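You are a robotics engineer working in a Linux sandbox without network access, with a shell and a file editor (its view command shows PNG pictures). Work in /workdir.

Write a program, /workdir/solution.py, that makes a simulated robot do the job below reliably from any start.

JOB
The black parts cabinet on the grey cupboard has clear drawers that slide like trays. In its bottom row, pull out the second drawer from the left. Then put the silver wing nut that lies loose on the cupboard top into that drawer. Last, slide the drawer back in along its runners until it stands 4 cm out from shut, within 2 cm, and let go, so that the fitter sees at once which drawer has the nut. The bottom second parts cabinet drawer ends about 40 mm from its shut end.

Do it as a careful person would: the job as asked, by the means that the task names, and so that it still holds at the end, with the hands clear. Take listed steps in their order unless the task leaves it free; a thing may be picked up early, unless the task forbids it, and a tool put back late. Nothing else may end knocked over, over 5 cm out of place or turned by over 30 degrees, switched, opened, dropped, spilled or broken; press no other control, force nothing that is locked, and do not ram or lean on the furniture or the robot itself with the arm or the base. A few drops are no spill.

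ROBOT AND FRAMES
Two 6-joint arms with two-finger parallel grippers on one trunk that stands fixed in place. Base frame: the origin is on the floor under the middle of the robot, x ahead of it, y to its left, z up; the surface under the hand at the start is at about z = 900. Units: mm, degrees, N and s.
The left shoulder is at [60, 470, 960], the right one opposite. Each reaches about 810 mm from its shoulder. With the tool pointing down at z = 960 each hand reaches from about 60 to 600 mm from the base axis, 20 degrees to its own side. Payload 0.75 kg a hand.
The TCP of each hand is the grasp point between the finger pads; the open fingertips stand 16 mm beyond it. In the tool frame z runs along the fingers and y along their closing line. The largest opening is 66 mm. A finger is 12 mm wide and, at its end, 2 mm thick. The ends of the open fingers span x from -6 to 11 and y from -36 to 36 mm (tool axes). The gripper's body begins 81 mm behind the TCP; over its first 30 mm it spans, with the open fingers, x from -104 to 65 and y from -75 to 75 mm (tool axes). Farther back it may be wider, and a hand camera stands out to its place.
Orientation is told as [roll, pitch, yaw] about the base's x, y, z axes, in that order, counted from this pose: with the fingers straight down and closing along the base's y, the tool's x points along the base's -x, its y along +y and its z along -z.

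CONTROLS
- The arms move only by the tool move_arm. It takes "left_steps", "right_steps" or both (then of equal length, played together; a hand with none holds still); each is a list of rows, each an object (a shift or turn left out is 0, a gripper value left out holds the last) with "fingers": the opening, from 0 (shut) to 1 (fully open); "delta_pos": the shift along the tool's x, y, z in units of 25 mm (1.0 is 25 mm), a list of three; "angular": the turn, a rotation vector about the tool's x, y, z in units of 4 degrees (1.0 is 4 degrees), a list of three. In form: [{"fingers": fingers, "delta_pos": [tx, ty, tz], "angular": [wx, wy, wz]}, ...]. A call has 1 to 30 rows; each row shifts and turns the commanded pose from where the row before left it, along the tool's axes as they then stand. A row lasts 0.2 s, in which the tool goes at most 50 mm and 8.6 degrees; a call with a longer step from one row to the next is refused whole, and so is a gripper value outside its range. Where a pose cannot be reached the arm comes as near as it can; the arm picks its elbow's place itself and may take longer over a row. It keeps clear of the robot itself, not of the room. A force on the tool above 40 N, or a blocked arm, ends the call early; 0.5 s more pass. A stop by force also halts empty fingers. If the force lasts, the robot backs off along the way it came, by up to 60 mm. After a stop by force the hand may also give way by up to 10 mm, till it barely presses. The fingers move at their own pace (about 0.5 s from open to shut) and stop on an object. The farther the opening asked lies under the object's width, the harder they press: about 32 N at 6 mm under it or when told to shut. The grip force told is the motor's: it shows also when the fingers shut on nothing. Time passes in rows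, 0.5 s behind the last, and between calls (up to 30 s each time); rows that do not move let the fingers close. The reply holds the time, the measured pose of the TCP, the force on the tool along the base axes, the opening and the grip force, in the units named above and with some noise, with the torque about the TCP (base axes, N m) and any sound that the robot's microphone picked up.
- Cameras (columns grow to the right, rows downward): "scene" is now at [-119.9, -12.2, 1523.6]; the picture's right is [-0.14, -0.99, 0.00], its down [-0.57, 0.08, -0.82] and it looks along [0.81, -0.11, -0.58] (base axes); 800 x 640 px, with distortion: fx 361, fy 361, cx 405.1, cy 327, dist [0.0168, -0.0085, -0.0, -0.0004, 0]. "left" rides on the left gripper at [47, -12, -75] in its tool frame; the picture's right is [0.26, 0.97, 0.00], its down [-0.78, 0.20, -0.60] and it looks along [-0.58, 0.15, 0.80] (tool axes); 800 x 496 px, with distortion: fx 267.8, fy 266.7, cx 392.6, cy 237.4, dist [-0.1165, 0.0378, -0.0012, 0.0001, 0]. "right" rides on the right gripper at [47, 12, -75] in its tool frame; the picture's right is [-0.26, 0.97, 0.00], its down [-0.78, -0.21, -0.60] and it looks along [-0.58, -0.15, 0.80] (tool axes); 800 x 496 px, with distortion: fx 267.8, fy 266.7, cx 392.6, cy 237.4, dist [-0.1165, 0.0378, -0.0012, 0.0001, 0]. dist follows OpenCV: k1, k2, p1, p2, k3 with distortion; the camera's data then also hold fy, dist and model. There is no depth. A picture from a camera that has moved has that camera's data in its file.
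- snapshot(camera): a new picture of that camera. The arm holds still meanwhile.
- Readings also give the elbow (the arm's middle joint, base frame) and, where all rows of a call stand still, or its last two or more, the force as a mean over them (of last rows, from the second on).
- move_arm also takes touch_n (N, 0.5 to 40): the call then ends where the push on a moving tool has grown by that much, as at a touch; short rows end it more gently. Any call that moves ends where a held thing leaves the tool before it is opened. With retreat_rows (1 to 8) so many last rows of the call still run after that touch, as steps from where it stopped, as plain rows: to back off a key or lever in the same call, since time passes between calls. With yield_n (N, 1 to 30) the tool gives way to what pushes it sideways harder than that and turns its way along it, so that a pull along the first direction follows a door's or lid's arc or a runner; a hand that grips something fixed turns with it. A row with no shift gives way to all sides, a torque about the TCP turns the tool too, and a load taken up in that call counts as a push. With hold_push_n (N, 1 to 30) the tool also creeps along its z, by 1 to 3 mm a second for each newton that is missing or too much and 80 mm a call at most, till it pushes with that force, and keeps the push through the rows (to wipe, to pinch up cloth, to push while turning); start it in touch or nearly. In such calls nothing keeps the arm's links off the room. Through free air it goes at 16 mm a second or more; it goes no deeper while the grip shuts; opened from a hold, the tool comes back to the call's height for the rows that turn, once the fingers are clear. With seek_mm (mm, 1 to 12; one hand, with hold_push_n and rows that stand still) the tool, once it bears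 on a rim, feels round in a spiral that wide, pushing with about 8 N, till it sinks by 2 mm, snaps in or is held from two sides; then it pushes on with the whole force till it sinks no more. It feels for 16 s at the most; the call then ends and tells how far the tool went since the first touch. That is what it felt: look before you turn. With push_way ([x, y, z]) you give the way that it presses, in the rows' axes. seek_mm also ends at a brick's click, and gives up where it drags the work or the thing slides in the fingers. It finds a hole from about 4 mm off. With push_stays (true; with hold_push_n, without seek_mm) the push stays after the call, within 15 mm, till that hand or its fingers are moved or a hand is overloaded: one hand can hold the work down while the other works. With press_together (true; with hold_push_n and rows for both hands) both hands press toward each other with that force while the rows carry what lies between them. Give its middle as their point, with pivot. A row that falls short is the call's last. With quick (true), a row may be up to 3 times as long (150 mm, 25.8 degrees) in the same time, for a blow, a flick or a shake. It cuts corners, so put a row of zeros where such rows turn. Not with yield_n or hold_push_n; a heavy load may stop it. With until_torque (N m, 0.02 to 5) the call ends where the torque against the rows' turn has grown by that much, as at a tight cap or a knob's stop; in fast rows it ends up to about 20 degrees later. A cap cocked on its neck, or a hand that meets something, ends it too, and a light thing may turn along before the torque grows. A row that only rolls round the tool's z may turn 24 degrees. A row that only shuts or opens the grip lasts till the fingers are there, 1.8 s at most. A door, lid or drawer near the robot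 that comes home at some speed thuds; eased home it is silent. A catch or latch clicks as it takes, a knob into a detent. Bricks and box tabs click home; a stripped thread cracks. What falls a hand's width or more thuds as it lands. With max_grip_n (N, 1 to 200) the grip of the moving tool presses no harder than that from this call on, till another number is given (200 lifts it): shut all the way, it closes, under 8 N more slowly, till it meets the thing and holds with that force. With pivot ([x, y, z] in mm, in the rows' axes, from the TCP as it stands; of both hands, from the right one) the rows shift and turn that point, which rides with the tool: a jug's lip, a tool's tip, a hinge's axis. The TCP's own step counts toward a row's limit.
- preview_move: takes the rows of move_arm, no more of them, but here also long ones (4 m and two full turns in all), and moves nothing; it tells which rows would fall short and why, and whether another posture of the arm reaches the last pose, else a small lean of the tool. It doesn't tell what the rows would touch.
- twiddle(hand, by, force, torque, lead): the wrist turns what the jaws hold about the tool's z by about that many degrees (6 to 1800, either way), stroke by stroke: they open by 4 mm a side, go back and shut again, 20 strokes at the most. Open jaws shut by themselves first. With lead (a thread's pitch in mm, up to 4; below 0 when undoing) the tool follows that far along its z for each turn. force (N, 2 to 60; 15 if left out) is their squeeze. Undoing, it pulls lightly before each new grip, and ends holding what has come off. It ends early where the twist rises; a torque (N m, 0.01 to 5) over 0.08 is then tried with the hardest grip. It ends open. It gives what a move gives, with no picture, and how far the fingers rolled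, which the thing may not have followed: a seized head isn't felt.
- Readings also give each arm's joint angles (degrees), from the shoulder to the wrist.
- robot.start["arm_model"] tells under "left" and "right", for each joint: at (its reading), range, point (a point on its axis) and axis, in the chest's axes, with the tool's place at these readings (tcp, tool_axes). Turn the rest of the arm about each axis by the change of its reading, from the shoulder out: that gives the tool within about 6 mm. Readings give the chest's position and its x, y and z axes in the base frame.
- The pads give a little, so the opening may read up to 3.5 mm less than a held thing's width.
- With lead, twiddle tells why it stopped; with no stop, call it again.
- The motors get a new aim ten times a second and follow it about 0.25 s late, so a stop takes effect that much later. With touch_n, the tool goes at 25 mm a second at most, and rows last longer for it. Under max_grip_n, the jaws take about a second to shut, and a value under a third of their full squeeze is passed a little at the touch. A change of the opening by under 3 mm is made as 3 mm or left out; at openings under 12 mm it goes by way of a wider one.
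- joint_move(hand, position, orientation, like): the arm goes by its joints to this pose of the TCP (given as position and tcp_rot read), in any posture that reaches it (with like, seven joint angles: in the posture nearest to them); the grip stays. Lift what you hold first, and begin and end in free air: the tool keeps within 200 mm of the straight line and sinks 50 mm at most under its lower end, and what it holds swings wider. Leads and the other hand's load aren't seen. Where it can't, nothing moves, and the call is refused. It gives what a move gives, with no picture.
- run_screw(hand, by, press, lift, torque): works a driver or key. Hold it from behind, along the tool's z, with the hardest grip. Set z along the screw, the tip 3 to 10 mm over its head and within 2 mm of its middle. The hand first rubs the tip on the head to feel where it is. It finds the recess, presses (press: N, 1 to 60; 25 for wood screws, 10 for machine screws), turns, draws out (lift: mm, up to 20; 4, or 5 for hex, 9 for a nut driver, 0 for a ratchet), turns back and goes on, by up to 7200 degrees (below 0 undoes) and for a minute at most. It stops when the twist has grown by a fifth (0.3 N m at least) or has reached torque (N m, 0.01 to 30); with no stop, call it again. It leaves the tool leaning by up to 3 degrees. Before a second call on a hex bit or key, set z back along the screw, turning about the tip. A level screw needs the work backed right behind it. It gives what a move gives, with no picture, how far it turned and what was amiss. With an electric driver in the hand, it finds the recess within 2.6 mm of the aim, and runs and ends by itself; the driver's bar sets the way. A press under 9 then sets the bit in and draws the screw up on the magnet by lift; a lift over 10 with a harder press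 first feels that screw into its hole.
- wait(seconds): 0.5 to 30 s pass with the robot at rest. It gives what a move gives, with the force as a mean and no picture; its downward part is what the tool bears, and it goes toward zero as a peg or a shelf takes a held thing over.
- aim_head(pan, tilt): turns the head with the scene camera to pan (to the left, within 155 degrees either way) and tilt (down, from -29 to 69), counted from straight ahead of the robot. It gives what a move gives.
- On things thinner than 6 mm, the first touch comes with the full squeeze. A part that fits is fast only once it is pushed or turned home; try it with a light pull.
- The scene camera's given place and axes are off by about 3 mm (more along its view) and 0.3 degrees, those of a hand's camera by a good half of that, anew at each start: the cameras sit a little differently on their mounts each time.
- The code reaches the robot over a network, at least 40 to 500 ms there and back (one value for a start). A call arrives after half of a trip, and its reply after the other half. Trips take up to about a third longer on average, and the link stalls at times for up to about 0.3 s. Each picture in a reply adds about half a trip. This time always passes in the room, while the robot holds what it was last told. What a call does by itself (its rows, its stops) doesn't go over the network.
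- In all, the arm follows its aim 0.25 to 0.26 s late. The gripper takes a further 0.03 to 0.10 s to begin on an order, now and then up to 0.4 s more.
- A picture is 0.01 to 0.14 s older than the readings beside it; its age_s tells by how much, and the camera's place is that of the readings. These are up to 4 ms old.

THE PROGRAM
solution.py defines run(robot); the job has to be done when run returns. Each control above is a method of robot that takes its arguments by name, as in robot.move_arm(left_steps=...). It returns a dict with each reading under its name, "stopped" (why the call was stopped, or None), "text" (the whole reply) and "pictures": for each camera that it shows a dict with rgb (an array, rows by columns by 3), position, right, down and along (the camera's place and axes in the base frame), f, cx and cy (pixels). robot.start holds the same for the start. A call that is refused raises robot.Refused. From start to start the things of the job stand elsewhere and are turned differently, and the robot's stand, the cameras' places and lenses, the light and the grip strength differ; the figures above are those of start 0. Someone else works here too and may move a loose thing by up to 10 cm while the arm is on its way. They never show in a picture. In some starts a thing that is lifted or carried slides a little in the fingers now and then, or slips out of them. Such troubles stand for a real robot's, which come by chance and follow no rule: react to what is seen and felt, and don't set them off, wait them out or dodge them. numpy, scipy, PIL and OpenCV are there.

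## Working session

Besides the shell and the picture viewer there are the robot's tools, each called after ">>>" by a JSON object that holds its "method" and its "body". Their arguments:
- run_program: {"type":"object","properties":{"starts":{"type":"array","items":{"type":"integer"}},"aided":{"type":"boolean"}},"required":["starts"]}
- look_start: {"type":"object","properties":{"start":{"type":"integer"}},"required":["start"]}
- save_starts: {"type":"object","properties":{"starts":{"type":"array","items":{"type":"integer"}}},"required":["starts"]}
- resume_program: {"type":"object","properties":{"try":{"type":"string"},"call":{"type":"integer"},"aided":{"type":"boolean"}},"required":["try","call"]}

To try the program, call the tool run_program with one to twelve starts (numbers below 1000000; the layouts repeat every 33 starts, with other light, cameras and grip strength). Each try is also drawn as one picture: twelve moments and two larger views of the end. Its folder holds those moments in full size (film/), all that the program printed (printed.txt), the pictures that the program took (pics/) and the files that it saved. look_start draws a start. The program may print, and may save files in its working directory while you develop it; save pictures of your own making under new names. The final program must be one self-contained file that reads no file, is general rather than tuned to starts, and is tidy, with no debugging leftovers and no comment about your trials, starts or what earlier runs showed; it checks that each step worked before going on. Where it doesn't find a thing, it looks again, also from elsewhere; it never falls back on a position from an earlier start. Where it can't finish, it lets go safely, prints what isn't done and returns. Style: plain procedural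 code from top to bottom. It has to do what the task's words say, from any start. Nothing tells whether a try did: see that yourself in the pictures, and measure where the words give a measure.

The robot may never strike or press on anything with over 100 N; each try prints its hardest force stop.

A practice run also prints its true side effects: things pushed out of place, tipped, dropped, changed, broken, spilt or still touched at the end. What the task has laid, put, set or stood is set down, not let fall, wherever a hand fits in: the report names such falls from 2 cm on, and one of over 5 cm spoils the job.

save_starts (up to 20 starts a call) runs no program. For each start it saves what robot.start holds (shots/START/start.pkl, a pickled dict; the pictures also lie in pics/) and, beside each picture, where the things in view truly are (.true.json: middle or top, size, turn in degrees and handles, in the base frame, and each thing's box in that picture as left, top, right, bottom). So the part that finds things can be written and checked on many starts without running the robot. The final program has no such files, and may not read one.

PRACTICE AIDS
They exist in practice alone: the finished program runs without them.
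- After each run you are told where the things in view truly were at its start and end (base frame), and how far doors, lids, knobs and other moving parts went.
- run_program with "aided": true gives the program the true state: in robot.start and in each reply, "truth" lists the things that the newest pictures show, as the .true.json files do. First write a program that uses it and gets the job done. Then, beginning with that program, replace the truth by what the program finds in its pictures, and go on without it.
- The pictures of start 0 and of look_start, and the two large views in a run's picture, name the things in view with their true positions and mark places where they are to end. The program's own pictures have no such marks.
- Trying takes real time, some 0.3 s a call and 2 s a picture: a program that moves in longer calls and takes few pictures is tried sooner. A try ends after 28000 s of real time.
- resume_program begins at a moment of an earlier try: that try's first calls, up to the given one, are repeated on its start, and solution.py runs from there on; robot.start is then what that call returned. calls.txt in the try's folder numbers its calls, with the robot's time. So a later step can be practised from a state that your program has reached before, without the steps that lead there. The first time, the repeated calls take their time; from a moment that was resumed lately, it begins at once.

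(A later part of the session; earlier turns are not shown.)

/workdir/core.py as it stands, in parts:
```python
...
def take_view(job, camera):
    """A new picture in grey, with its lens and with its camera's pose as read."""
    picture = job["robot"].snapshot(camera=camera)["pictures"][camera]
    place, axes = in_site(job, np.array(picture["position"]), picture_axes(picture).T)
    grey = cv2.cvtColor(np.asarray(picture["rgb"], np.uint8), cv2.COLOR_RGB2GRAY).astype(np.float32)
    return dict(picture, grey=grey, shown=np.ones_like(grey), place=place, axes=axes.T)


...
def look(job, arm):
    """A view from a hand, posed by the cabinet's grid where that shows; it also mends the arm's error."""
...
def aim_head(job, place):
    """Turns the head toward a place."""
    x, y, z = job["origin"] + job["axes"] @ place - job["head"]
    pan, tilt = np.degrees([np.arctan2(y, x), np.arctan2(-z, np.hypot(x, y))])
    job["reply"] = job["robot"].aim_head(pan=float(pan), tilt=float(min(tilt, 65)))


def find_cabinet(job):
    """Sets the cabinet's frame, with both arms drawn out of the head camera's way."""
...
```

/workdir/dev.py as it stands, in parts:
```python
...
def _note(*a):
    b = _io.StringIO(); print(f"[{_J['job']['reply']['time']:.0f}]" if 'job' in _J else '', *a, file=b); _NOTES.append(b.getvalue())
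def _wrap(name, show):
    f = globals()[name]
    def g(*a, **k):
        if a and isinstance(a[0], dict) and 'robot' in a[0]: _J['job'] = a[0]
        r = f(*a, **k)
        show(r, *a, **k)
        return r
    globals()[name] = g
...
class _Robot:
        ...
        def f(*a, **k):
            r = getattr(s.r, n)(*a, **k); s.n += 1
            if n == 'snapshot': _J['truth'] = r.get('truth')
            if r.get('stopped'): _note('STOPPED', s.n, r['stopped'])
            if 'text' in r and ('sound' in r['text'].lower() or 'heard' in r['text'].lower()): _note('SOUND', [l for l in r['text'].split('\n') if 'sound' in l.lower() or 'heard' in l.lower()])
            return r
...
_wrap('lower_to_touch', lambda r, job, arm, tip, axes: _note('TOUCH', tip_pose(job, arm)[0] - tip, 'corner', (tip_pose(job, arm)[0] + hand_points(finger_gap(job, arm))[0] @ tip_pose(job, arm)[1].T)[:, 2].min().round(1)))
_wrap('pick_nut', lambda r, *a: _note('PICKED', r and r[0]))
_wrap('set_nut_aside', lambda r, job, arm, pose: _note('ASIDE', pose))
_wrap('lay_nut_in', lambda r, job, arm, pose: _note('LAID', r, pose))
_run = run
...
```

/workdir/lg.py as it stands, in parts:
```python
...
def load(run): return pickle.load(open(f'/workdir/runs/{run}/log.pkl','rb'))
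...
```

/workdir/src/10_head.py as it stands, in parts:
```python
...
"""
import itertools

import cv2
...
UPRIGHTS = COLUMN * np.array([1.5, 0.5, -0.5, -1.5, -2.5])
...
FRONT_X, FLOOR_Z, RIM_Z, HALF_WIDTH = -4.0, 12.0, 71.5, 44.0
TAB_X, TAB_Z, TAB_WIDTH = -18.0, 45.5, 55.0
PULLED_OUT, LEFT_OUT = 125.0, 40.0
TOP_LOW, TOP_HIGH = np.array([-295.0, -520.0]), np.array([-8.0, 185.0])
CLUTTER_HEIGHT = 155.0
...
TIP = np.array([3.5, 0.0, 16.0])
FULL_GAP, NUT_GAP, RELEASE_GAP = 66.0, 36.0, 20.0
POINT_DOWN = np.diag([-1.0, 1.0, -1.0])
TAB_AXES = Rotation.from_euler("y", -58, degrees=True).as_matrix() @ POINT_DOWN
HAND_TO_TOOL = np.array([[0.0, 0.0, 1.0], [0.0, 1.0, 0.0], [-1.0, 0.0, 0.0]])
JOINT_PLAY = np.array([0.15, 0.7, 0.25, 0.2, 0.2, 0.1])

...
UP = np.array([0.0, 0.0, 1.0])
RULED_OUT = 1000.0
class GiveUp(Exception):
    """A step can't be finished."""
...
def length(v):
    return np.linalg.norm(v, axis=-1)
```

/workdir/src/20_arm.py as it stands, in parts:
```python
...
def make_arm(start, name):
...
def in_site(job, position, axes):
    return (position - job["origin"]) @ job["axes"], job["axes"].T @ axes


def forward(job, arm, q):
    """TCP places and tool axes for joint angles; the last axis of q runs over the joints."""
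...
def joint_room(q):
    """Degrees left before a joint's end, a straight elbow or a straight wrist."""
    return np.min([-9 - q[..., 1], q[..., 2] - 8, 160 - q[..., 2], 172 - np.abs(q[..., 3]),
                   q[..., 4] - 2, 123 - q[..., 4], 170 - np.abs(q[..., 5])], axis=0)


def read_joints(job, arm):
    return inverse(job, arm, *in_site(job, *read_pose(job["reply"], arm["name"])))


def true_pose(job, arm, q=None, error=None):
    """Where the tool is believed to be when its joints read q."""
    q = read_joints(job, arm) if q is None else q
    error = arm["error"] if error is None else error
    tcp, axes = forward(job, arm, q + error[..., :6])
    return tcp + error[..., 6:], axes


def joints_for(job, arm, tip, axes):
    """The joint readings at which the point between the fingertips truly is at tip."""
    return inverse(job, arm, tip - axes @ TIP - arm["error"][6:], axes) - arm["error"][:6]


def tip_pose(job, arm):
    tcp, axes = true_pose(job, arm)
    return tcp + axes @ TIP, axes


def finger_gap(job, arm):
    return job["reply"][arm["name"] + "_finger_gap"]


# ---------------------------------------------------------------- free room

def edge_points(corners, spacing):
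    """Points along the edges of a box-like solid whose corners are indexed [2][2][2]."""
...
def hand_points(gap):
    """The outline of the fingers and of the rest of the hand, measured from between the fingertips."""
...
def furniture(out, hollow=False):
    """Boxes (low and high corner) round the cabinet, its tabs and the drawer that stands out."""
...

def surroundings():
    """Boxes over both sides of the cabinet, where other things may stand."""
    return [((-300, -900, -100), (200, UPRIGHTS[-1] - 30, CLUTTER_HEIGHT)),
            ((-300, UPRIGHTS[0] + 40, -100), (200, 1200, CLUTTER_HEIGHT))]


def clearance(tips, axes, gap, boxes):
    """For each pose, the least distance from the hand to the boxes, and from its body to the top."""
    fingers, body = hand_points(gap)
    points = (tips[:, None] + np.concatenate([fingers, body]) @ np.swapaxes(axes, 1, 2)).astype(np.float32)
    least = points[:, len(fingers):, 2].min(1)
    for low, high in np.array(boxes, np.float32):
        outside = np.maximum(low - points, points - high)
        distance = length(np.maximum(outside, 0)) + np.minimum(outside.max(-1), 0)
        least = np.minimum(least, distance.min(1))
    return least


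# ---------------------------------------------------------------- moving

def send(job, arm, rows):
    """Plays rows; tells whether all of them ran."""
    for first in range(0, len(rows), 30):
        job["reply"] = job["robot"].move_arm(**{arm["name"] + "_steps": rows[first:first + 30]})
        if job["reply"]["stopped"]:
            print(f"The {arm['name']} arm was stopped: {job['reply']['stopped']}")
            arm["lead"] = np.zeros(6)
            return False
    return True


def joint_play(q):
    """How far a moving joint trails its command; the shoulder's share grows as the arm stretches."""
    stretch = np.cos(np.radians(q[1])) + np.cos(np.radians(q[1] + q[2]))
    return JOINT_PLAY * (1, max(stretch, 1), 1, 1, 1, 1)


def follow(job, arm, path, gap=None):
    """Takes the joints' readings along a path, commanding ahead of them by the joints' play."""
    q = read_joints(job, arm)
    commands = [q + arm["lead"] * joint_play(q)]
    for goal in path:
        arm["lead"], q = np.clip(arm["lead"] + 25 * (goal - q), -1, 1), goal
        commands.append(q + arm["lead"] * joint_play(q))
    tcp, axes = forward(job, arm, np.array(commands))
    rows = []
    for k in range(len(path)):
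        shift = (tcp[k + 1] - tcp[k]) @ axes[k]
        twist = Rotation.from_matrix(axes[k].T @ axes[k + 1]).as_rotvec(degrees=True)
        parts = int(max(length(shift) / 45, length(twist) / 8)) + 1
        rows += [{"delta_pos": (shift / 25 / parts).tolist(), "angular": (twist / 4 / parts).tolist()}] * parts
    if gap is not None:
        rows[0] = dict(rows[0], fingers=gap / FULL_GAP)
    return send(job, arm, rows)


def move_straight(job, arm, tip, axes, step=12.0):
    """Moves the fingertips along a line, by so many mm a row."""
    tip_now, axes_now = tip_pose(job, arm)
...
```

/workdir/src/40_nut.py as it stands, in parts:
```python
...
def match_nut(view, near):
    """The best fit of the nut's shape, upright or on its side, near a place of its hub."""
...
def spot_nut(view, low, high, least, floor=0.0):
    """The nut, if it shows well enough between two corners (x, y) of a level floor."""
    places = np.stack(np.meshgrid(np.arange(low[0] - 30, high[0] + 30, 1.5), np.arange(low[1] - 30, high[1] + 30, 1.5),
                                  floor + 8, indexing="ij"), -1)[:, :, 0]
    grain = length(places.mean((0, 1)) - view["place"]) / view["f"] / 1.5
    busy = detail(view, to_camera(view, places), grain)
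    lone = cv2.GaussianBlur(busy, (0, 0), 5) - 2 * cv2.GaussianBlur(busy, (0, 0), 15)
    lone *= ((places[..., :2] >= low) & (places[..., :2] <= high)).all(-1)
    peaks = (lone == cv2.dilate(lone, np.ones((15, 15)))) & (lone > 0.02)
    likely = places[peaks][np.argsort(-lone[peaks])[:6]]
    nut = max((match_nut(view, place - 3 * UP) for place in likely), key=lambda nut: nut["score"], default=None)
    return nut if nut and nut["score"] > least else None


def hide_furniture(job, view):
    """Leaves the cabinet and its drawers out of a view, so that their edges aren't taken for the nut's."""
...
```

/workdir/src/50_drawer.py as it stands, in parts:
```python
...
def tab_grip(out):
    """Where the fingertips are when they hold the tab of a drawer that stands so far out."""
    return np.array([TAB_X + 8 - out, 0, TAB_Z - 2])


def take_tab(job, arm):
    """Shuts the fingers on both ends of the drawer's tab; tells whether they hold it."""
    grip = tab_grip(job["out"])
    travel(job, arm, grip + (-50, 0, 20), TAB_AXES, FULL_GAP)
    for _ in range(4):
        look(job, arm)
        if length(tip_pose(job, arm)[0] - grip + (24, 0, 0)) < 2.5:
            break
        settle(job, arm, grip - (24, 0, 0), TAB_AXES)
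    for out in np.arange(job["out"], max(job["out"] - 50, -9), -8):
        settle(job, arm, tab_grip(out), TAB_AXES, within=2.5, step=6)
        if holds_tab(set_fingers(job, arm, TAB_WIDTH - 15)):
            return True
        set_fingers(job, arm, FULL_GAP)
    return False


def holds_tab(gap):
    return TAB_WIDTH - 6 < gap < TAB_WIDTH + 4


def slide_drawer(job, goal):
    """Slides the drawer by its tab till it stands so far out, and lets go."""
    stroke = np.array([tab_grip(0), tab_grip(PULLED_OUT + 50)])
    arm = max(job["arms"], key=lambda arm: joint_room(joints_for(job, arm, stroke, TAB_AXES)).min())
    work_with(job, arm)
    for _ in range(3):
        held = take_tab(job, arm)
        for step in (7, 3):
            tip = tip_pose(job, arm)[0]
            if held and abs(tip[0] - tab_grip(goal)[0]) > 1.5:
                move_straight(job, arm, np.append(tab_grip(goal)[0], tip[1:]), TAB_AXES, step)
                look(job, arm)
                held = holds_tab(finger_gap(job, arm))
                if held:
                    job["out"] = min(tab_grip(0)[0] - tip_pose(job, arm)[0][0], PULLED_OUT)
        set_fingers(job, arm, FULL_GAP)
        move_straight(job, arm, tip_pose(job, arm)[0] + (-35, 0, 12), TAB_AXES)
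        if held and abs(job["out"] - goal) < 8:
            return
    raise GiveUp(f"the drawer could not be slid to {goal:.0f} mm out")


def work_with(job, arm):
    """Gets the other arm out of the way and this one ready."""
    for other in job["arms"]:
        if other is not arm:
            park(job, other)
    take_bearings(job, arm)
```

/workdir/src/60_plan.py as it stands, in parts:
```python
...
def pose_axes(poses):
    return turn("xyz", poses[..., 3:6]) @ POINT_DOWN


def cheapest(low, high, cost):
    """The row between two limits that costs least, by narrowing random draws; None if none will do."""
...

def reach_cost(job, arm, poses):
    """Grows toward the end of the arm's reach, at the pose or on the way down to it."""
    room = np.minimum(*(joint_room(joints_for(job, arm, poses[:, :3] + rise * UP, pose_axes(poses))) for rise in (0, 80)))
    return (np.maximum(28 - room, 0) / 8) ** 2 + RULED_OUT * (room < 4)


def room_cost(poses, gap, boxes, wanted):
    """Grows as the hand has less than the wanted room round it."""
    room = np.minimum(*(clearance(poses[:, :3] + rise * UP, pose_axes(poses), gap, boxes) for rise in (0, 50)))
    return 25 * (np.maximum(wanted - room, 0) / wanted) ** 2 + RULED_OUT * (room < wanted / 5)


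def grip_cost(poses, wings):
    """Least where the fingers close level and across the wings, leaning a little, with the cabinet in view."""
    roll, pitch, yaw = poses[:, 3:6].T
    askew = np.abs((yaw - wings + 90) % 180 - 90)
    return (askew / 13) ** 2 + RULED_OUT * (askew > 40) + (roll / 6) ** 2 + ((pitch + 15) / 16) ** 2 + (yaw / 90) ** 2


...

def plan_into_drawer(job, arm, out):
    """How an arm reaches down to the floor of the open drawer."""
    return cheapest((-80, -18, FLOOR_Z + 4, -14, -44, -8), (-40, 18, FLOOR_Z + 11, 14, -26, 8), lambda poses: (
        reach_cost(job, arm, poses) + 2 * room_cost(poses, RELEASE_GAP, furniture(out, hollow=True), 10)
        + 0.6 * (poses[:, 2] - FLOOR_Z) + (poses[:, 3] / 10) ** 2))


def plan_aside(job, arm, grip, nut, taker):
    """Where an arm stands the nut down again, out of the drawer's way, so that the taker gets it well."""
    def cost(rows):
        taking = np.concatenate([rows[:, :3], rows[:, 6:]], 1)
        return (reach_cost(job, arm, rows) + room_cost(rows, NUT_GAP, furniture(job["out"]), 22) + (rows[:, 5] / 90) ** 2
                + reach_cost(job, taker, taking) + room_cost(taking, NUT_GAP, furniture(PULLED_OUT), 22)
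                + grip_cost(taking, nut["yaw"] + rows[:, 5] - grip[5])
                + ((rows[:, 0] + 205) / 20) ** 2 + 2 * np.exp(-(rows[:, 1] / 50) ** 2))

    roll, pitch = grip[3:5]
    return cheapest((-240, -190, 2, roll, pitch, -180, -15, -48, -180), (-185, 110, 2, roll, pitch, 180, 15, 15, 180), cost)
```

```bash
cd /workdir && python3 -c "
import pickle
F=pickle.load(open('runs/010_start17/fol.pkl','rb')); print([(f['n'],f['gap']) for f in F if 41<=f['n']<=45])"
python3 - <<'EOF'
p='src/20_arm.py'; s=open(p).read()
a=s.index('def surroundings('); b=s.index('def clearance(')
s=s[:a]+'''def surroundings(y=0.0):
    """Boxes over both sides of the cabinet, where other things may stand; they leave a hand's room round y."""
    return [((-300, -900, -100), (200, min(UPRIGHTS[-1] - 30, y - 95), CLUTTER_HEIGHT)),
            ((-300, max(UPRIGHTS[0] + 40, y + 95), -100), (200, 1200, CLUTTER_HEIGHT))]


'''+s[b:]
s=s.replace('''def finger_gap(job, arm):
    return job["reply"][arm["name"] + "_finger_gap"]
''','''def finger_gap(job, arm):
    return job["reply"][arm["name"] + "_finger_gap"]


def felt_force(job, arm):
    return length(job["reply"][arm["name"] + "_ft_force"])
''')
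a=s.index('# ---------------------------------------------------------------- moving')
s=s[:a]+'''# ---------------------------------------------------------------- moving

def stretch(q):
    """How far the arm reaches out, from 0 to 2."""
    return np.cos(np.radians(q[1])) + np.cos(np.radians(q[1] + q[2]))


def joint_play(q):
    """How far a moving joint trails its command; the shoulder's share grows with its load."""
    return JOINT_PLAY * (1, max(stretch(q), 1), 1, 1, 1, 1)


def command_for(q, lead):
    """The command that has the joints at q; lead, from -1 to 1, tells which way each one last went."""
    return q + lead * joint_play(q) - JOINT_SAG * stretch(q)


def send(job, arm, rows):
    """Plays rows; tells whether all of them ran."""
    for first in range(0, len(rows), 30):
        job["reply"] = job["robot"].move_arm(**{arm["name"] + "_steps": rows[first:first + 30]})
        if job["reply"]["stopped"]:
            print(f"The {arm['name']} arm was {job['reply']['stopped']}")
            arm["lead"] = np.zeros(6)
            return False
    return True


def rows_between(job, arm, commands):
    """The rows that lead from the first of some joint commands through the others."""
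    tcp, axes = forward(job, arm, np.array(commands))
    rows = []
    for k in range(len(commands) - 1):
        shift = (tcp[k + 1] - tcp[k]) @ axes[k]
        twist = Rotation.from_matrix(axes[k].T @ axes[k + 1]).as_rotvec(degrees=True)
        parts = int(max(length(shift) / 45, length(twist) / 8)) + 1
        rows += [{"delta_pos": (shift / 25 / parts).tolist(), "angular": (twist / 4 / parts).tolist()}] * parts
    return rows


def follow(job, arm, path, gap=None):
    """Takes the joints' readings along a path; tells whether it got to the end."""
    q = read_joints(job, arm)
    commands = [command_for(q, arm["lead"])]
    for goal in path:
        arm["lead"], q = np.clip(arm["lead"] + 25 * (goal - q), -1, 1), goal
        commands.append(command_for(q, arm["lead"]))
    rows = rows_between(job, arm, commands)
    if gap is not None:
        rows[0] = dict(rows[0], fingers=gap / FULL_GAP)
    return send(job, arm, rows)


def ease_off(job, arm, pressed):
    """Takes the strain off the joints without moving them, after a push of so many mm against something."""
    tip, axes = tip_pose(job, arm)
    commands = [command_for(joints_for(job, arm, tip + pressed, axes), arm["lead"]), command_for(read_joints(job, arm), 0)]
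    arm["lead"] = np.zeros(6)
    send(job, arm, rows_between(job, arm, commands))


def move_straight(job, arm, tip, axes, step=12.0):
    """Moves the fingertips along a line, by so many mm a row."""
    tip_now, axes_now = tip_pose(job, arm)
    twist = Rotation.from_matrix(axes_now.T @ axes).as_rotvec()
    count = int(max(length(tip - tip_now) / step, np.degrees(length(twist)) / 4)) + 1
    share = np.arange(1, count + 1)[:, None] / count
    return follow(job, arm, joints_for(job, arm, tip_now + share * (tip - tip_now),
                                       axes_now @ Rotation.from_rotvec(share * twist).as_matrix()))


def shift_hand(job, arm, shift, step=8.0):
    tip, axes = tip_pose(job, arm)
    return move_straight(job, arm, tip + shift, axes, step)


def nudge(job, arm, tip, axes):
    """Takes out a small miss, sparing those joints whose play would spoil more than their step mends."""
    q = read_joints(job, arm)
    tcp, turned = true_pose(job, arm, q + 0.01 * np.eye(7, 6, -1))
    twists = Rotation.from_matrix(turned @ axes.T).as_rotvec(degrees=True)
    misses = np.concatenate([tcp + turned @ TIP - tip, 0.8 * twists], -1)
    miss, slopes = misses[0], (misses[1:] - misses[0]) / 0.01
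    choices = []
    for used in itertools.product((0, 1), repeat=6):
        part = slopes * np.array(used)[:, None]
        step = -np.linalg.solve(part @ part.T + 0.2 * np.eye(6), part @ miss)
        unsure = used * joint_play(q) * np.where(step * arm["lead"] < 0, 0.3, 0.06) * length(slopes)
        choices.append((np.hypot(length(miss + step @ slopes), length(unsure)), step))
    return follow(job, arm, [q + min(choices, key=lambda choice: choice[0])[1]])


def settle(job, arm, tip, axes, within=1.5, step=12.0):
    """Moves straight to a pose and takes out what friction leaves, but doesn't push on against a hindrance."""
    if length(tip_pose(job, arm)[0] - tip) > 10 and not move_straight(job, arm, tip, axes, step):
        return
    in_vain = 0.0
    for _ in range(6):
        before = tip_pose(job, arm)[0]
        if length(before - tip) < within or in_vain > (8 if felt_force(job, arm) < 22 else 2):
            return
        if not nudge(job, arm, tip, axes):
            return
        in_vain += max(length(before - tip) - length(tip_pose(job, arm)[0] - before), 0)


def plan_swing(job, arm, tip, axes, gap):
    """A path of the joints to a pose, on the lowest arc that is clear of everything."""
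    start, goal = read_joints(job, arm), joints_for(job, arm, tip, axes)
    share = np.linspace(0, 1, 41)[:, None]
    boxes = furniture(job["out"]) + surroundings()
    best = None
    for rise, draw_in in itertools.product((0, 4, 8, 14, 22), (0, 8, 16, 28)):
        bulge = np.array([0, -rise - draw_in, 1.5 * draw_in, 0, rise / 2 - draw_in / 2, 0])
        path = start + share * (goal - start) + np.sin(np.pi * share) * bulge
        tcp, turned = true_pose(job, arm, path)
        tips = tcp + turned @ TIP
        room = np.minimum(clearance(tips, turned, gap, boxes), tips[:, 2] - 25)
        wanted = np.minimum(35, np.minimum(room[0] + 150 * share[:, 0], room[-1] + 150 * (1 - share[:, 0])))
        strain = np.maximum(min(0, joint_room(start), joint_room(goal)) - joint_room(path), 0).max()
        cost = 10 * np.maximum(wanted - room, 0).max() + 20 * strain + rise + draw_in / 2
        if best is None or cost < best[0]:
            best = cost, path, tcp, turned
    _, path, tcp, turned = best
    twist = Rotation.from_matrix(np.swapaxes(turned[:-1], 1, 2) @ turned[1:]).magnitude()
    rows = np.concatenate([[0], np.cumsum(np.maximum(length(np.diff(tcp, axis=0)) / 25, np.degrees(twist) / 6) + 1e-6)])
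    share = np.linspace(0, 1, int(rows[-1]) + 4)[1:]
    eased = rows[-1] * (share - np.sin(2 * np.pi * share) / 12)
    return np.stack([np.interp(eased, rows, joint) for joint in path.T], -1)


def travel(job, arm, tip, axes, gap=None):
    """Swings the arm to a pose; after a stop it draws back and goes on from there."""
    for _ in range(3):
        if follow(job, arm, plan_swing(job, arm, tip, axes, max(finger_gap(job, arm), gap or 0)), gap):
            return
        shift_hand(job, arm, (-15, 0, 30))
    raise GiveUp(f"the {arm['name']} arm's way is blocked")


def set_fingers(job, arm, gap):
    """Opens or shuts the fingers; gives the gap that they come to."""
    for _ in range(2):
        if send(job, arm, [{"fingers": gap / FULL_GAP}, {}, {}]):
            break
    return finger_gap(job, arm)


def rest_pose(job, arm, aside=0.0):
    """A pose high up before the arm's own shoulder, out of the head camera's way."""
    place = arm["shoulder"] + (200, np.sign(arm["shoulder"][1]) * aside, 195)
    return in_site(job, place, POINT_DOWN)


def park(job, arm, aside=0.0):
    tip, axes = rest_pose(job, arm, aside)
    if length(tip_pose(job, arm)[0] - tip) > 40:
        travel(job, arm, tip, axes)


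'''
open(p,'w').write(s)

p='src/10_head.py'; s=open(p).read()
s=s.replace('JOINT_PLAY = np.array([0.15, 0.7, 0.25, 0.2, 0.2, 0.1])','JOINT_PLAY = np.array([0.15, 0.7, 0.35, 0.15, 0.25, 0.1])\nJOINT_SAG = np.array([0.0, 0.9, -0.3, 0.0, 0.3, 0.0])')
open(p,'w').write(s)

p='src/50_drawer.py'; s=open(p).read()
a=s.index('def take_tab('); b=s.index('def work_with(')
work=s[b:]
s=s[:a]+'''def holds_tab(gap):
    return TAB_WIDTH - 6 < gap < TAB_WIDTH + 4


def take_tab(job, arm):
    """Shuts the fingers on both ends of the drawer's tab, feeling farther in for it; tells whether they hold it."""
    ahead = tab_grip(job["out"]) - (24, 0, 0)
    travel(job, arm, ahead + (-26, 0, 20), TAB_AXES, FULL_GAP)
    for _ in range(4):
        look(job, arm)
        if length(tip_pose(job, arm)[0] - ahead) < 2.5:
            break
        settle(job, arm, ahead, TAB_AXES)
    settle(job, arm, tab_grip(job["out"] + 6), TAB_AXES, step=6)
    for out in np.arange(job["out"], max(job["out"] - 40, -7), -6):
        nudge(job, arm, tab_grip(out), TAB_AXES)
        if holds_tab(set_fingers(job, arm, TAB_WIDTH - 15)):
            return True
        set_fingers(job, arm, FULL_GAP)
        job["out"] = max(out, 0)
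    return False


def slide_drawer(job, goal):
    """Slides the drawer by its tab till it stands so far out, and lets go."""
    stroke = np.array([tab_grip(0), tab_grip(PULLED_OUT + 50)])
    arm = max(job["arms"], key=lambda arm: joint_room(joints_for(job, arm, stroke, TAB_AXES)).min())
    work_with(job, arm)
    for _ in range(4):
        held = take_tab(job, arm)
        for step in (7, 3):
            to_go = tab_grip(goal)[0] - tip_pose(job, arm)[0][0]
            if held and abs(to_go) > 1.5:
                shift_hand(job, arm, (to_go, 0, 0), step)
                look(job, arm)
                held = holds_tab(finger_gap(job, arm))
                if held:
                    job["out"] = min(tab_grip(0)[0] - tip_pose(job, arm)[0][0], PULLED_OUT)
        set_fingers(job, arm, FULL_GAP)
        shift_hand(job, arm, (-35, 0, 12), 12)
        if held and abs(job["out"] - goal) < 8:
            return
    raise GiveUp(f"the drawer could not be slid to {goal:.0f} mm out")


def drawer_is_open(job):
    return job["out"] > PULLED_OUT - 15


'''+work
open(p,'w').write(s)
EOF
```

```text
[(42, 11.6), (43, 0.0), (44, 0.0)]
```

```bash
cd /workdir && python3 - <<'EOF'
p='src/60_plan.py'; s=open(p).read()
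a=s.index('def grip_cost('); b=s.index('def plan_into_drawer(')
s=s[:a]+'''def askew(yaw, wings):
    return np.abs((yaw - wings + 90) % 180 - 90)


def grip_cost(poses, wings, gap=NUT_GAP):
    """Least where the fingers close level and across the wings, leaning a little, with the cabinet in view."""
    roll, pitch, yaw = poses[:, 3:6].T
    off = askew(yaw, wings)
    fit = (off / 13) ** 2 + RULED_OUT * (off > 36) if gap == NUT_GAP else 12 + off / 6
    return fit + (roll / 6) ** 2 + ((pitch + 15) / 16) ** 2 + (yaw / 90) ** 2


def plan_pick(job, arm, nut, out):
    """How an arm takes the nut while the drawer stands so far out: across its wings, or else opened wide for them."""
    tip = (*nut["place"][:2], 2)
    boxes = furniture(out) + surroundings(tip[1])
    for gap in (NUT_GAP, WIDE_GAP):
        plan = cheapest((*tip, -15, -48, -180), (*tip, 15, 15, 180), lambda poses: (
            reach_cost(job, arm, poses) + room_cost(poses, gap, boxes, 22) + grip_cost(poses, nut["yaw"], gap)))
        if plan:
            return dict(plan, gap=gap)
    return None


def plan_look(job, arm, tip):
    """How an arm looks down from a place."""
    return cheapest((*tip, -10, -45, -30), (*tip, 10, -10, 30), lambda poses: (
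        reach_cost(job, arm, poses) + room_cost(poses, FULL_GAP, furniture(job["out"]), 22) + grip_cost(poses, 0)))


'''+s[b:]
s=s.replace('''def plan_aside(job, arm, grip, nut, taker):
    """Where an arm stands the nut down again, out of the drawer's way, so that the taker gets it well."""
''','''def plan_aside(job, arm, grip, taker):
    """Where an arm stands the nut down again, out of the drawer's way, so that the taker gets it well."""
    roll, pitch = grip["pose"][3:5]

''')
s=s.replace('room_cost(rows, NUT_GAP, furniture(job["out"]), 22) + (rows[:, 5] / 90) ** 2','room_cost(rows, grip["gap"], furniture(job["out"]), 22) + (rows[:, 5] / 90) ** 2')
s=s.replace('grip_cost(taking, nut["yaw"] + rows[:, 5] - grip[5])','grip_cost(taking, rows[:, 5] + grip["wings"])')
s=s.replace('''    roll, pitch = grip[3:5]
''','')
s=s.replace('''def reach_cost(''','''def best_plan(job, plan_for, favoured=None):
    """The arm with the cheapest plan, and that plan; twice None if neither has one."""
    plans = [(arm, plan) for arm in job["arms"] if (plan := plan_for(arm))]
    return min(plans, key=lambda choice: choice[1]["cost"] - 12 * (choice[0] is favoured), default=(None, None))


def reach_cost(''')
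open(p,'w').write(s)

p='src/10_head.py'; s=open(p).read()
s=s.replace('FULL_GAP, NUT_GAP, RELEASE_GAP = 66.0, 36.0, 20.0','FULL_GAP, WIDE_GAP, NUT_GAP, RELEASE_GAP = 66.0, 54.0, 36.0, 20.0')
s=s.replace('import itertools\n','import contextlib\nimport itertools\n')
open(p,'w').write(s)

p='src/40_nut.py'; s=open(p).read()
s=s.replace('''    nut = max((match_nut(view, place - 3 * UP) for place in likely), key=lambda nut: nut["score"], default=None)
    return nut if nut and nut["score"] > least else None
''','''    nuts = [nut for place in likely if (nut := match_nut(view, place - 3 * UP))["score"] > least]
    nuts = [nut for nut in nuts if length(np.clip(nut["place"][:2], low, high) - nut["place"][:2]) < 3]
    return max(nuts, key=lambda nut: nut["score"], default=None)
''')
open(p,'w').write(s)

open('src/70_job.py','w').write('''# ---------------------------------------------------------------- looking for the nut

def search_with_head(job):
    """The nut on the cupboard top as the head sees it past the parked arms, or None."""
    for aside in (0, 160):
        for arm in job["arms"]:
            park(job, arm, aside)
        aim_head(job, np.array([-150.0, -80.0 - aside, 0.0]))
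        nut = spot_nut(hide_furniture(job, take_view(job, "scene")), TOP_LOW, TOP_HIGH, 0.7)
        if nut:
            return nut
    return None


def views_from(job, tips):
    """Views down from the hands, one from each of these places that a hand gets to."""
    for tip in tips:
        arm, plan = best_plan(job, lambda arm: plan_look(job, arm, tip))
        if plan:
            work_with(job, arm)
            travel(job, arm, plan["pose"][:3], pose_axes(plan["pose"]), FULL_GAP)
            yield look(job, arm)


def search_with_hands(job):
    """The nut on the cupboard top as a hand sees it from above, or None."""
    tips = [(x, y, CLUTTER_HEIGHT + 25) for y in (-80, 100, -260) for x in (-160, -265)]
    for view in views_from(job, tips):
        nut = spot_nut(hide_furniture(job, view), TOP_LOW, TOP_HIGH, 0.68)
        if nut:
            return nut
    return None


def shows_nut_in_drawer(job, view):
    inside = HALF_WIDTH - 8
    return bool(spot_nut(view, (FRONT_X - job["out"] + 8, -inside), (0, inside), 0.6, FLOOR_Z))


def search_drawer(job):
    """Whether the nut is seen in the open drawer."""
    tips = [(x, y, RIM_Z + 40) for x, y in ((-70, 0), (-125, 0), (-100, 30))]
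    return any(shows_nut_in_drawer(job, view) for view in views_from(job, tips))


# ---------------------------------------------------------------- handling the nut

def holds_nut(job, arm):
    return 0.9 < finger_gap(job, arm) < 44 and job["reply"][arm["name"] + "_grasp_force"] > 3


def lowest_fingertip(job, arm):
    tip, axes = tip_pose(job, arm)
    return (tip + hand_points(finger_gap(job, arm))[0] @ axes.T)[:, 2].min()


def lower_to_touch(job, arm, tip, axes):
    """Lowers the fingertips in short steps till the top stops them, and takes the pressure off."""
    settle(job, arm, tip + 8 * UP, axes, within=3, step=6)
    height, pressed = tip_pose(job, arm)[0][2], 0.0
    while pressed < (4 if height < tip[2] + 7 else 7) and height > tip[2] - 10:
        if not nudge(job, arm, np.append(tip[:2], height - 2.5), axes):
            return
        before, height = height, tip_pose(job, arm)[0][2]
        pressed = max(pressed + 2.5 - (before - height), 0)
    ease_off(job, arm, -pressed * UP)


def grip_place(nut, axes, height):
    """Where the fingertips go, so that the hub lies under the middle of the leaning fingers."""
    return np.append(nut["place"][:2] + 6 * axes[:2, 2], height)


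def close_in(job, arm, nut):
    """Brings the open fingers to just above the nut, looking on the way; gives the grip's plan, or None."""
    planned_for = None
    for _ in range(6):
        if not planned_for or askew(nut["yaw"], planned_for["yaw"]) > 15 or length(nut["place"] - planned_for["place"]) > 20:
            planned_for, grip = nut, plan_pick(job, arm, nut, job["out"])
            if not grip:
                return None
            axes = pose_axes(grip["pose"])
            travel(job, arm, grip["pose"][:3] + 60 * UP, axes, grip["gap"])
        elif length(tip_pose(job, arm)[0] - grip_place(nut, axes, 28)) < 5:
            grip["pose"][:3] = grip_place(nut, axes, 2)
            return grip
        else:
            settle(job, arm, grip_place(nut, axes, 28), axes, within=2)
        near = nut["place"][:2]
        nut = spot_nut(hide_furniture(job, look(job, arm)), near - 40, near + 40, 0.5)
        if not nut:
            return None
    return None


def pick_nut(job, arm, nut):
    """Takes the nut off the top; gives the grip, with the wings' turn from the hand, or None."""
    grip = close_in(job, arm, nut)
    if not grip:
        return None
    axes = pose_axes(grip["pose"])
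    lower_to_touch(job, arm, grip["pose"][:3], axes)
    view, tip = look(job, arm), tip_pose(job, arm)[0]
    nut = spot_nut(view, tip[:2] - 20, tip[:2] + 20, 0.55, lowest_fingertip(job, arm))
    if nut and length(grip_place(nut, axes, tip[2]) - tip) > 4:
        lower_to_touch(job, arm, grip_place(nut, axes, tip[2]), axes)
    set_fingers(job, arm, 0)
    if not holds_nut(job, arm):
        let_go(job, arm, grip["gap"])
        return None
    arm["grip"] = dict(grip, wings=0 if finger_gap(job, arm) < RELEASE_GAP - 3 else 90)
    shift_hand(job, arm, 40 * UP)
    return arm["grip"] if holds_nut(job, arm) else None


def let_go(job, arm, gap, rise=50):
    set_fingers(job, arm, gap)
    shift_hand(job, arm, rise * UP, 6)


def set_nut_down(job, arm, pose):
    """Stands the held nut on the cupboard top."""
    tip, axes = pose[:3], pose_axes(pose)
    travel(job, arm, tip + 40 * UP, axes)
    if holds_nut(job, arm):
        look(job, arm)
        lower_to_touch(job, arm, tip, axes)
        let_go(job, arm, arm["grip"]["gap"])


def lay_nut_in(job, arm, pose):
    """Lowers the held nut to the drawer's floor and lets go; tells whether it was held that far."""
    tip, axes = pose[:3], pose_axes(pose)
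    travel(job, arm, np.append(tip[:2] - (12, 0), RIM_Z + 32), axes)
    for rise in (62, 30, 0):
        if holds_nut(job, arm):
            look(job, arm)
            settle(job, arm, tip + rise * UP, axes, within=2.5, step=7)
    laid = holds_nut(job, arm)
    if laid:
        set_fingers(job, arm, RELEASE_GAP)
    move_straight(job, arm, tip + 80 * UP, axes, step=6)
    set_fingers(job, arm, FULL_GAP)
    return laid


# ---------------------------------------------------------------- the job

def in_the_way(job, nut):
    """Whether the drawer, pulled out, would run into the nut or leave too little room to take it."""
    x, y, _ = nut["place"]
    if x > -PULLED_OUT - 40 and abs(y) < HALF_WIDTH + 35:
        return True
    _, plan = best_plan(job, lambda arm: plan_pick(job, arm, nut, PULLED_OUT))
    return not plan or plan["cost"] > 11


def put_nut_in_drawer(job):
    """Opens the drawer and lays the nut in it, first moving the nut where it is in the way or out of reach."""
    taker, _ = best_plan(job, lambda arm: plan_into_drawer(job, arm, PULLED_OUT))
    if not taker:
        raise GiveUp("neither arm reaches into the drawer")
    laid = False
    for _ in range(14):
        nut = search_with_head(job)
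        if not nut and drawer_is_open(job) and search_drawer(job):
            return
        nut = nut or search_with_hands(job)
        if not nut and laid:
            print("The wing nut was let go on the drawer's floor and lies nowhere else, but it isn't seen there.")
            return
        if not nut:
            raise GiveUp("the wing nut was not found")
        if not drawer_is_open(job) and not in_the_way(job, nut):
            slide_drawer(job, PULLED_OUT)
            continue
        arm, _ = best_plan(job, lambda arm: plan_pick(job, arm, nut, job["out"]), taker)
        if not arm and drawer_is_open(job):
            slide_drawer(job, 6)
            continue
        if not arm:
            raise GiveUp("neither arm reaches the wing nut")
        work_with(job, arm)
        grip = pick_nut(job, arm, nut)
        if not grip:
            continue
        lay = drawer_is_open(job) and arm is taker and grip["wings"] == 0 and plan_into_drawer(job, arm, job["out"])
        if lay:
            laid = lay_nut_in(job, arm, lay["pose"])
            if shows_nut_in_drawer(job, look(job, arm)):
                return
        else:
            set_nut_down(job, arm, (plan_aside(job, arm, grip, taker) or grip)["pose"])
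    raise GiveUp("the wing nut could not be brought into the drawer")


def withdraw(job, arm):
    """Puts back what a hand still holds and takes the hand away."""
    if "grip" in arm and holds_nut(job, arm):
        set_nut_down(job, arm, arm["grip"]["pose"])
    set_fingers(job, arm, FULL_GAP)
    park(job, arm)


def run(robot):
    job = {"robot": robot, "reply": robot.start, "origin": np.zeros(3), "axes": np.eye(3), "out": 0.0,
           "head": np.array(robot.start["pictures"]["scene"]["position"]),
           "arms": [make_arm(robot.start, name) for name in ("left", "right")]}
    to_do = ["laying the wing nut in the drawer", f"leaving the drawer {LEFT_OUT:.0f} mm out"]
    try:
        find_cabinet(job)
        put_nut_in_drawer(job)
        to_do.pop(0)
        slide_drawer(job, LEFT_OUT)
        print(f"Done: the wing nut is in the drawer, which stands {job['out']:.0f} mm out.")
    except (GiveUp, robot.Refused) as trouble:
        print(f"Not done: {' and '.join(to_do)} ({trouble}).")
    for arm in job["arms"]:
        with contextlib.suppress(GiveUp, robot.Refused):
            withdraw(job, arm)
''')

p='dev.py'; s=open(p).read()
s=s.replace("_note('PICKED', r and r[0])","_note('PICKED', r and (r['pose'], r['gap'], round(r['cost'], 1)))").replace("'set_nut_aside'","'set_nut_down'")
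s=s.replace("_wrap('lay_nut_in'","_wrap('ease_off', lambda r, job, arm, p: _note('     ease', tip_pose(job, arm)[0], np.round(job['reply'][arm['name'] + '_ft_force'])))\n_wrap('lay_nut_in'")
open(p,'w').write(s)
EOF
./build.sh dev.py; python3 --version; cat t6.py | head -40
```

```text
Python 3.13.15
import pickle,json,time,sys
from core import *
np.set_printoptions(precision=0,suppress=True,linewidth=200)
f=lambda p: 'none' if p is None else f"{p['pose'][3:6]}{p['cost']:.0f}"
done={}
for s in range(33):
    st=pickle.load(open(f'shots/{s}/start.pkl','rb'));T={}
    for c in ['scene','left','right']:
        for t in json.load(open(f'shots/{s}/pics/000_{c}.true.json'))['things']: T.setdefault(t['name'],t)
    H=np.array(T['bottom second parts cabinet drawer']['handles'][0]);o=np.r_[H[0]+10,H[1],900]
    job={'origin':o,'axes':np.eye(3),'reply':st,'out':125.}; arms=[make_arm(st,h) for h in('left','right')]
    nut={'place':np.array(T['wing nut']['centre'])-o,'yaw':T['wing nut']['yaw']}
    t=time.time(); P=[plan_pick(job,a,nut,125) for a in arms]
    key=(H[0],round(H[1]/10))
    if key not in done:
        done[key]=[plan_into_drawer(job,a,125) for a in arms]
        for l in done[key]:
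            if l: print('   LAY',H,l['pose'],round(l['cost'],1),clearance(l['pose'][None,:3],pose_axes(l['pose'])[None],20,furniture(125,True)).round(1).tolist())
            else: print('   LAY none')
    Ls=done[key]; ti=int(np.argmin([l['cost'] if l else 1e9 for l in Ls]))
    ai=int(np.argmin([(p['cost'] if p else 1e9)+12*(i!=ti) for i,p in enumerate(P)]))
    A=plan_aside(job,arms[ai],P[ai]['pose'],nut,arms[ti]) if P[ai] and ai!=ti else None
    print(s,nut['place'][:2],nut['yaw'],f(P[0]),f(P[1]),'taker',ti,'picker',ai,*([A['pose'],round(A['cost'])] if A else []),round(time.time()-t,1))
```

```bash
cd /workdir && nproc && cat > t7.py <<'EOF'
import os; os.environ['OMP_NUM_THREADS']='1'; os.environ['OPENBLAS_NUM_THREADS']='1'
import pickle,json,time,sys
from core import *
from multiprocessing import Pool
def setup(s,out):
    st=pickle.load(open(f'shots/{s}/start.pkl','rb'));T={}
    for c in ['scene','left','right']:
        for t in json.load(open(f'shots/{s}/pics/000_{c}.true.json'))['things']: T.setdefault(t['name'],t)
    H=np.array(T['bottom second parts cabinet drawer']['handles'][0]);o=np.r_[H[0]+17,H[1],900]
    return {'origin':o,'axes':np.eye(3),'reply':st,'out':out,'arms':[make_arm(st,h) for h in('left','right')]},np.array(T['wing nut']['centre'])-o
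def one(a):
    s,x,y,yaw=a; job,_=setup(s,6.)
    arm,p=best_plan(job,lambda arm:plan_pick(job,arm,{'place':np.array([x,y,5.]),'yaw':yaw},6.))
    return ' -- ' if not p else f"{arm['name'][0].upper() if p['gap']>40 else arm['name'][0]}{p['cost']:<3.0f}"
if __name__=='__main__':
    for s in range(33):
        j,n=setup(s,0); print(s,j['origin'][:2],n[:2],end=' | ')
    print()
    X=(-30,-55,-85,-130,-280); Y=(170,60,-40,-140,-250)
    with Pool(4) as P:
        for s in map(int,sys.argv[1:]):
            R=iter(P.map(one,[(s,x,y,yaw) for x in X for yaw in (0,50,90) for y in Y]))
            print('start',s)
            for x in X: print(f'{x:5}',' | '.join(''.join(next(R) for y in Y) for yaw in range(3)))
EOF
time python3 t7.py 0 17 20
```

```text
2
0 [572.  68.] [-255. -153.] | 1 [572.  68.] [-183.  -62.] | 2 [572.  68.] [-225. -147.] | 3 [572.  18.] [-163. -148.] | 4 [622. 169.] [-242.  -72.] | 5 [572. -81.] [-113.  -64.] | 6 [572.  19.] [-132.  -22.] | 7 [622.  68.] [-113. -155.] | 8 [572.  19.] [-162. -104.] | 9 [572.  18.] [-130.  -74.] | 10 [572. -32.] [-106. -103.] | 11 [572. 118.] [-212.  -24.] | 12 [572.  18.] [-240.  -94.] | 13 [572.  19.] [-160. -137.] | 14 [572.  18.] [-213. -102.] | 15 [572.  68.] [-178.  -62.] | 16 [572.  18.] [-161. -174.] | 17 [722. 169.] [-222. -119.] | 18 [622.  68.] [-203.  -97.] | 19 [622.  68.] [-174.  -77.] | 20 [ 572. -382.] [-199. -103.] | 21 [622.  68.] [-121. -174.] | 22 [572.  68.] [-249. -171.] | 23 [622.  68.] [-253.  -88.] | 24 [572.  19.] [-153.  -59.] | 25 [572.  68.] [-206.  -44.] | 26 [572.  68.] [-187. -112.] | 27 [572. -32.] [-97. -85.] | 28 [572. -82.] [-164.  -33.] | 29 [622.  68.] [-201. -142.] | 30 [572. -81.] [-108.  -94.] | 31 [572.  18.] [-207. -146.] | 32 [572.  18.] [ -64. -116.] | 
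start 0
  -30 l9  l9  l14 r10 r9   | l17 l18 r19 r17 r17  | l15 l32 L40 R36 R34 
  -55 l2  l2  l2  r2  r2   | l3  l4  r3  r4  r10  | l9  l14 r13 l14 r12 
  -85 l1  l1  l1  r1  r1   | l0  l1  r2  r1  r2   | l2  l6  r6  r6  r4  
 -130 l0  l0  l0  r0  r0   | l0  l0  r1  r0  r1   | l1  l1  l1  r1  r1  
 -280 l0  l0  l0  r0  r0   | l0  l0  r0  r0  r1   | l1  l1  r1  r1  r1  
start 17
  -30 l9  l9  l20  --  --  | l17 l18 l35  --  --  | L34 L37 L47  --  -- 
  -55 l2  l2  l4   --  --  | l3  l7  l16  --  --  | l14 l14 l15  --  -- 
  -85 l1  l1  l3  l11 r9   | l1  l4  l12 L32 r19  | l6  l6  l7  l16 R35 
 -130 l0  l0  l1  l5  r3   | l0  l2  l7  L26 r14  | l2  l2  l3  l7  R29 
 -280 l0  l0  l0  l0  r0   | l0  l0  l0  r1  r1   | l1  l1  l1  l1  r1  
start 20
  -30 r9  r11 r17 r14 r9   | r17 r21 r20 r17 r17  | r15 r34 R42 R38 R34 
  -55 r2  r2  r3  r3  r2   | r3  r5  r3  r4  r10  | r9  r14 r14 r14 r12 
  -85 r1  r1  r1  r1  r1   | r0  r1  r1  r1  r2   | r2  r6  r6  r6  r4  
 -130 r0  r0  r0  r0  r0   | r0  r0  r0  r0  r1   | r1  r1  r1  r1  r1  
 -280 r0  r0  r0  r0  r0   | r0  r0  r0  r0  r1   | r1  r1  r1  r1  r1  
real	3m51.760s
user	7m27.950s
sys	0m7.076s
```

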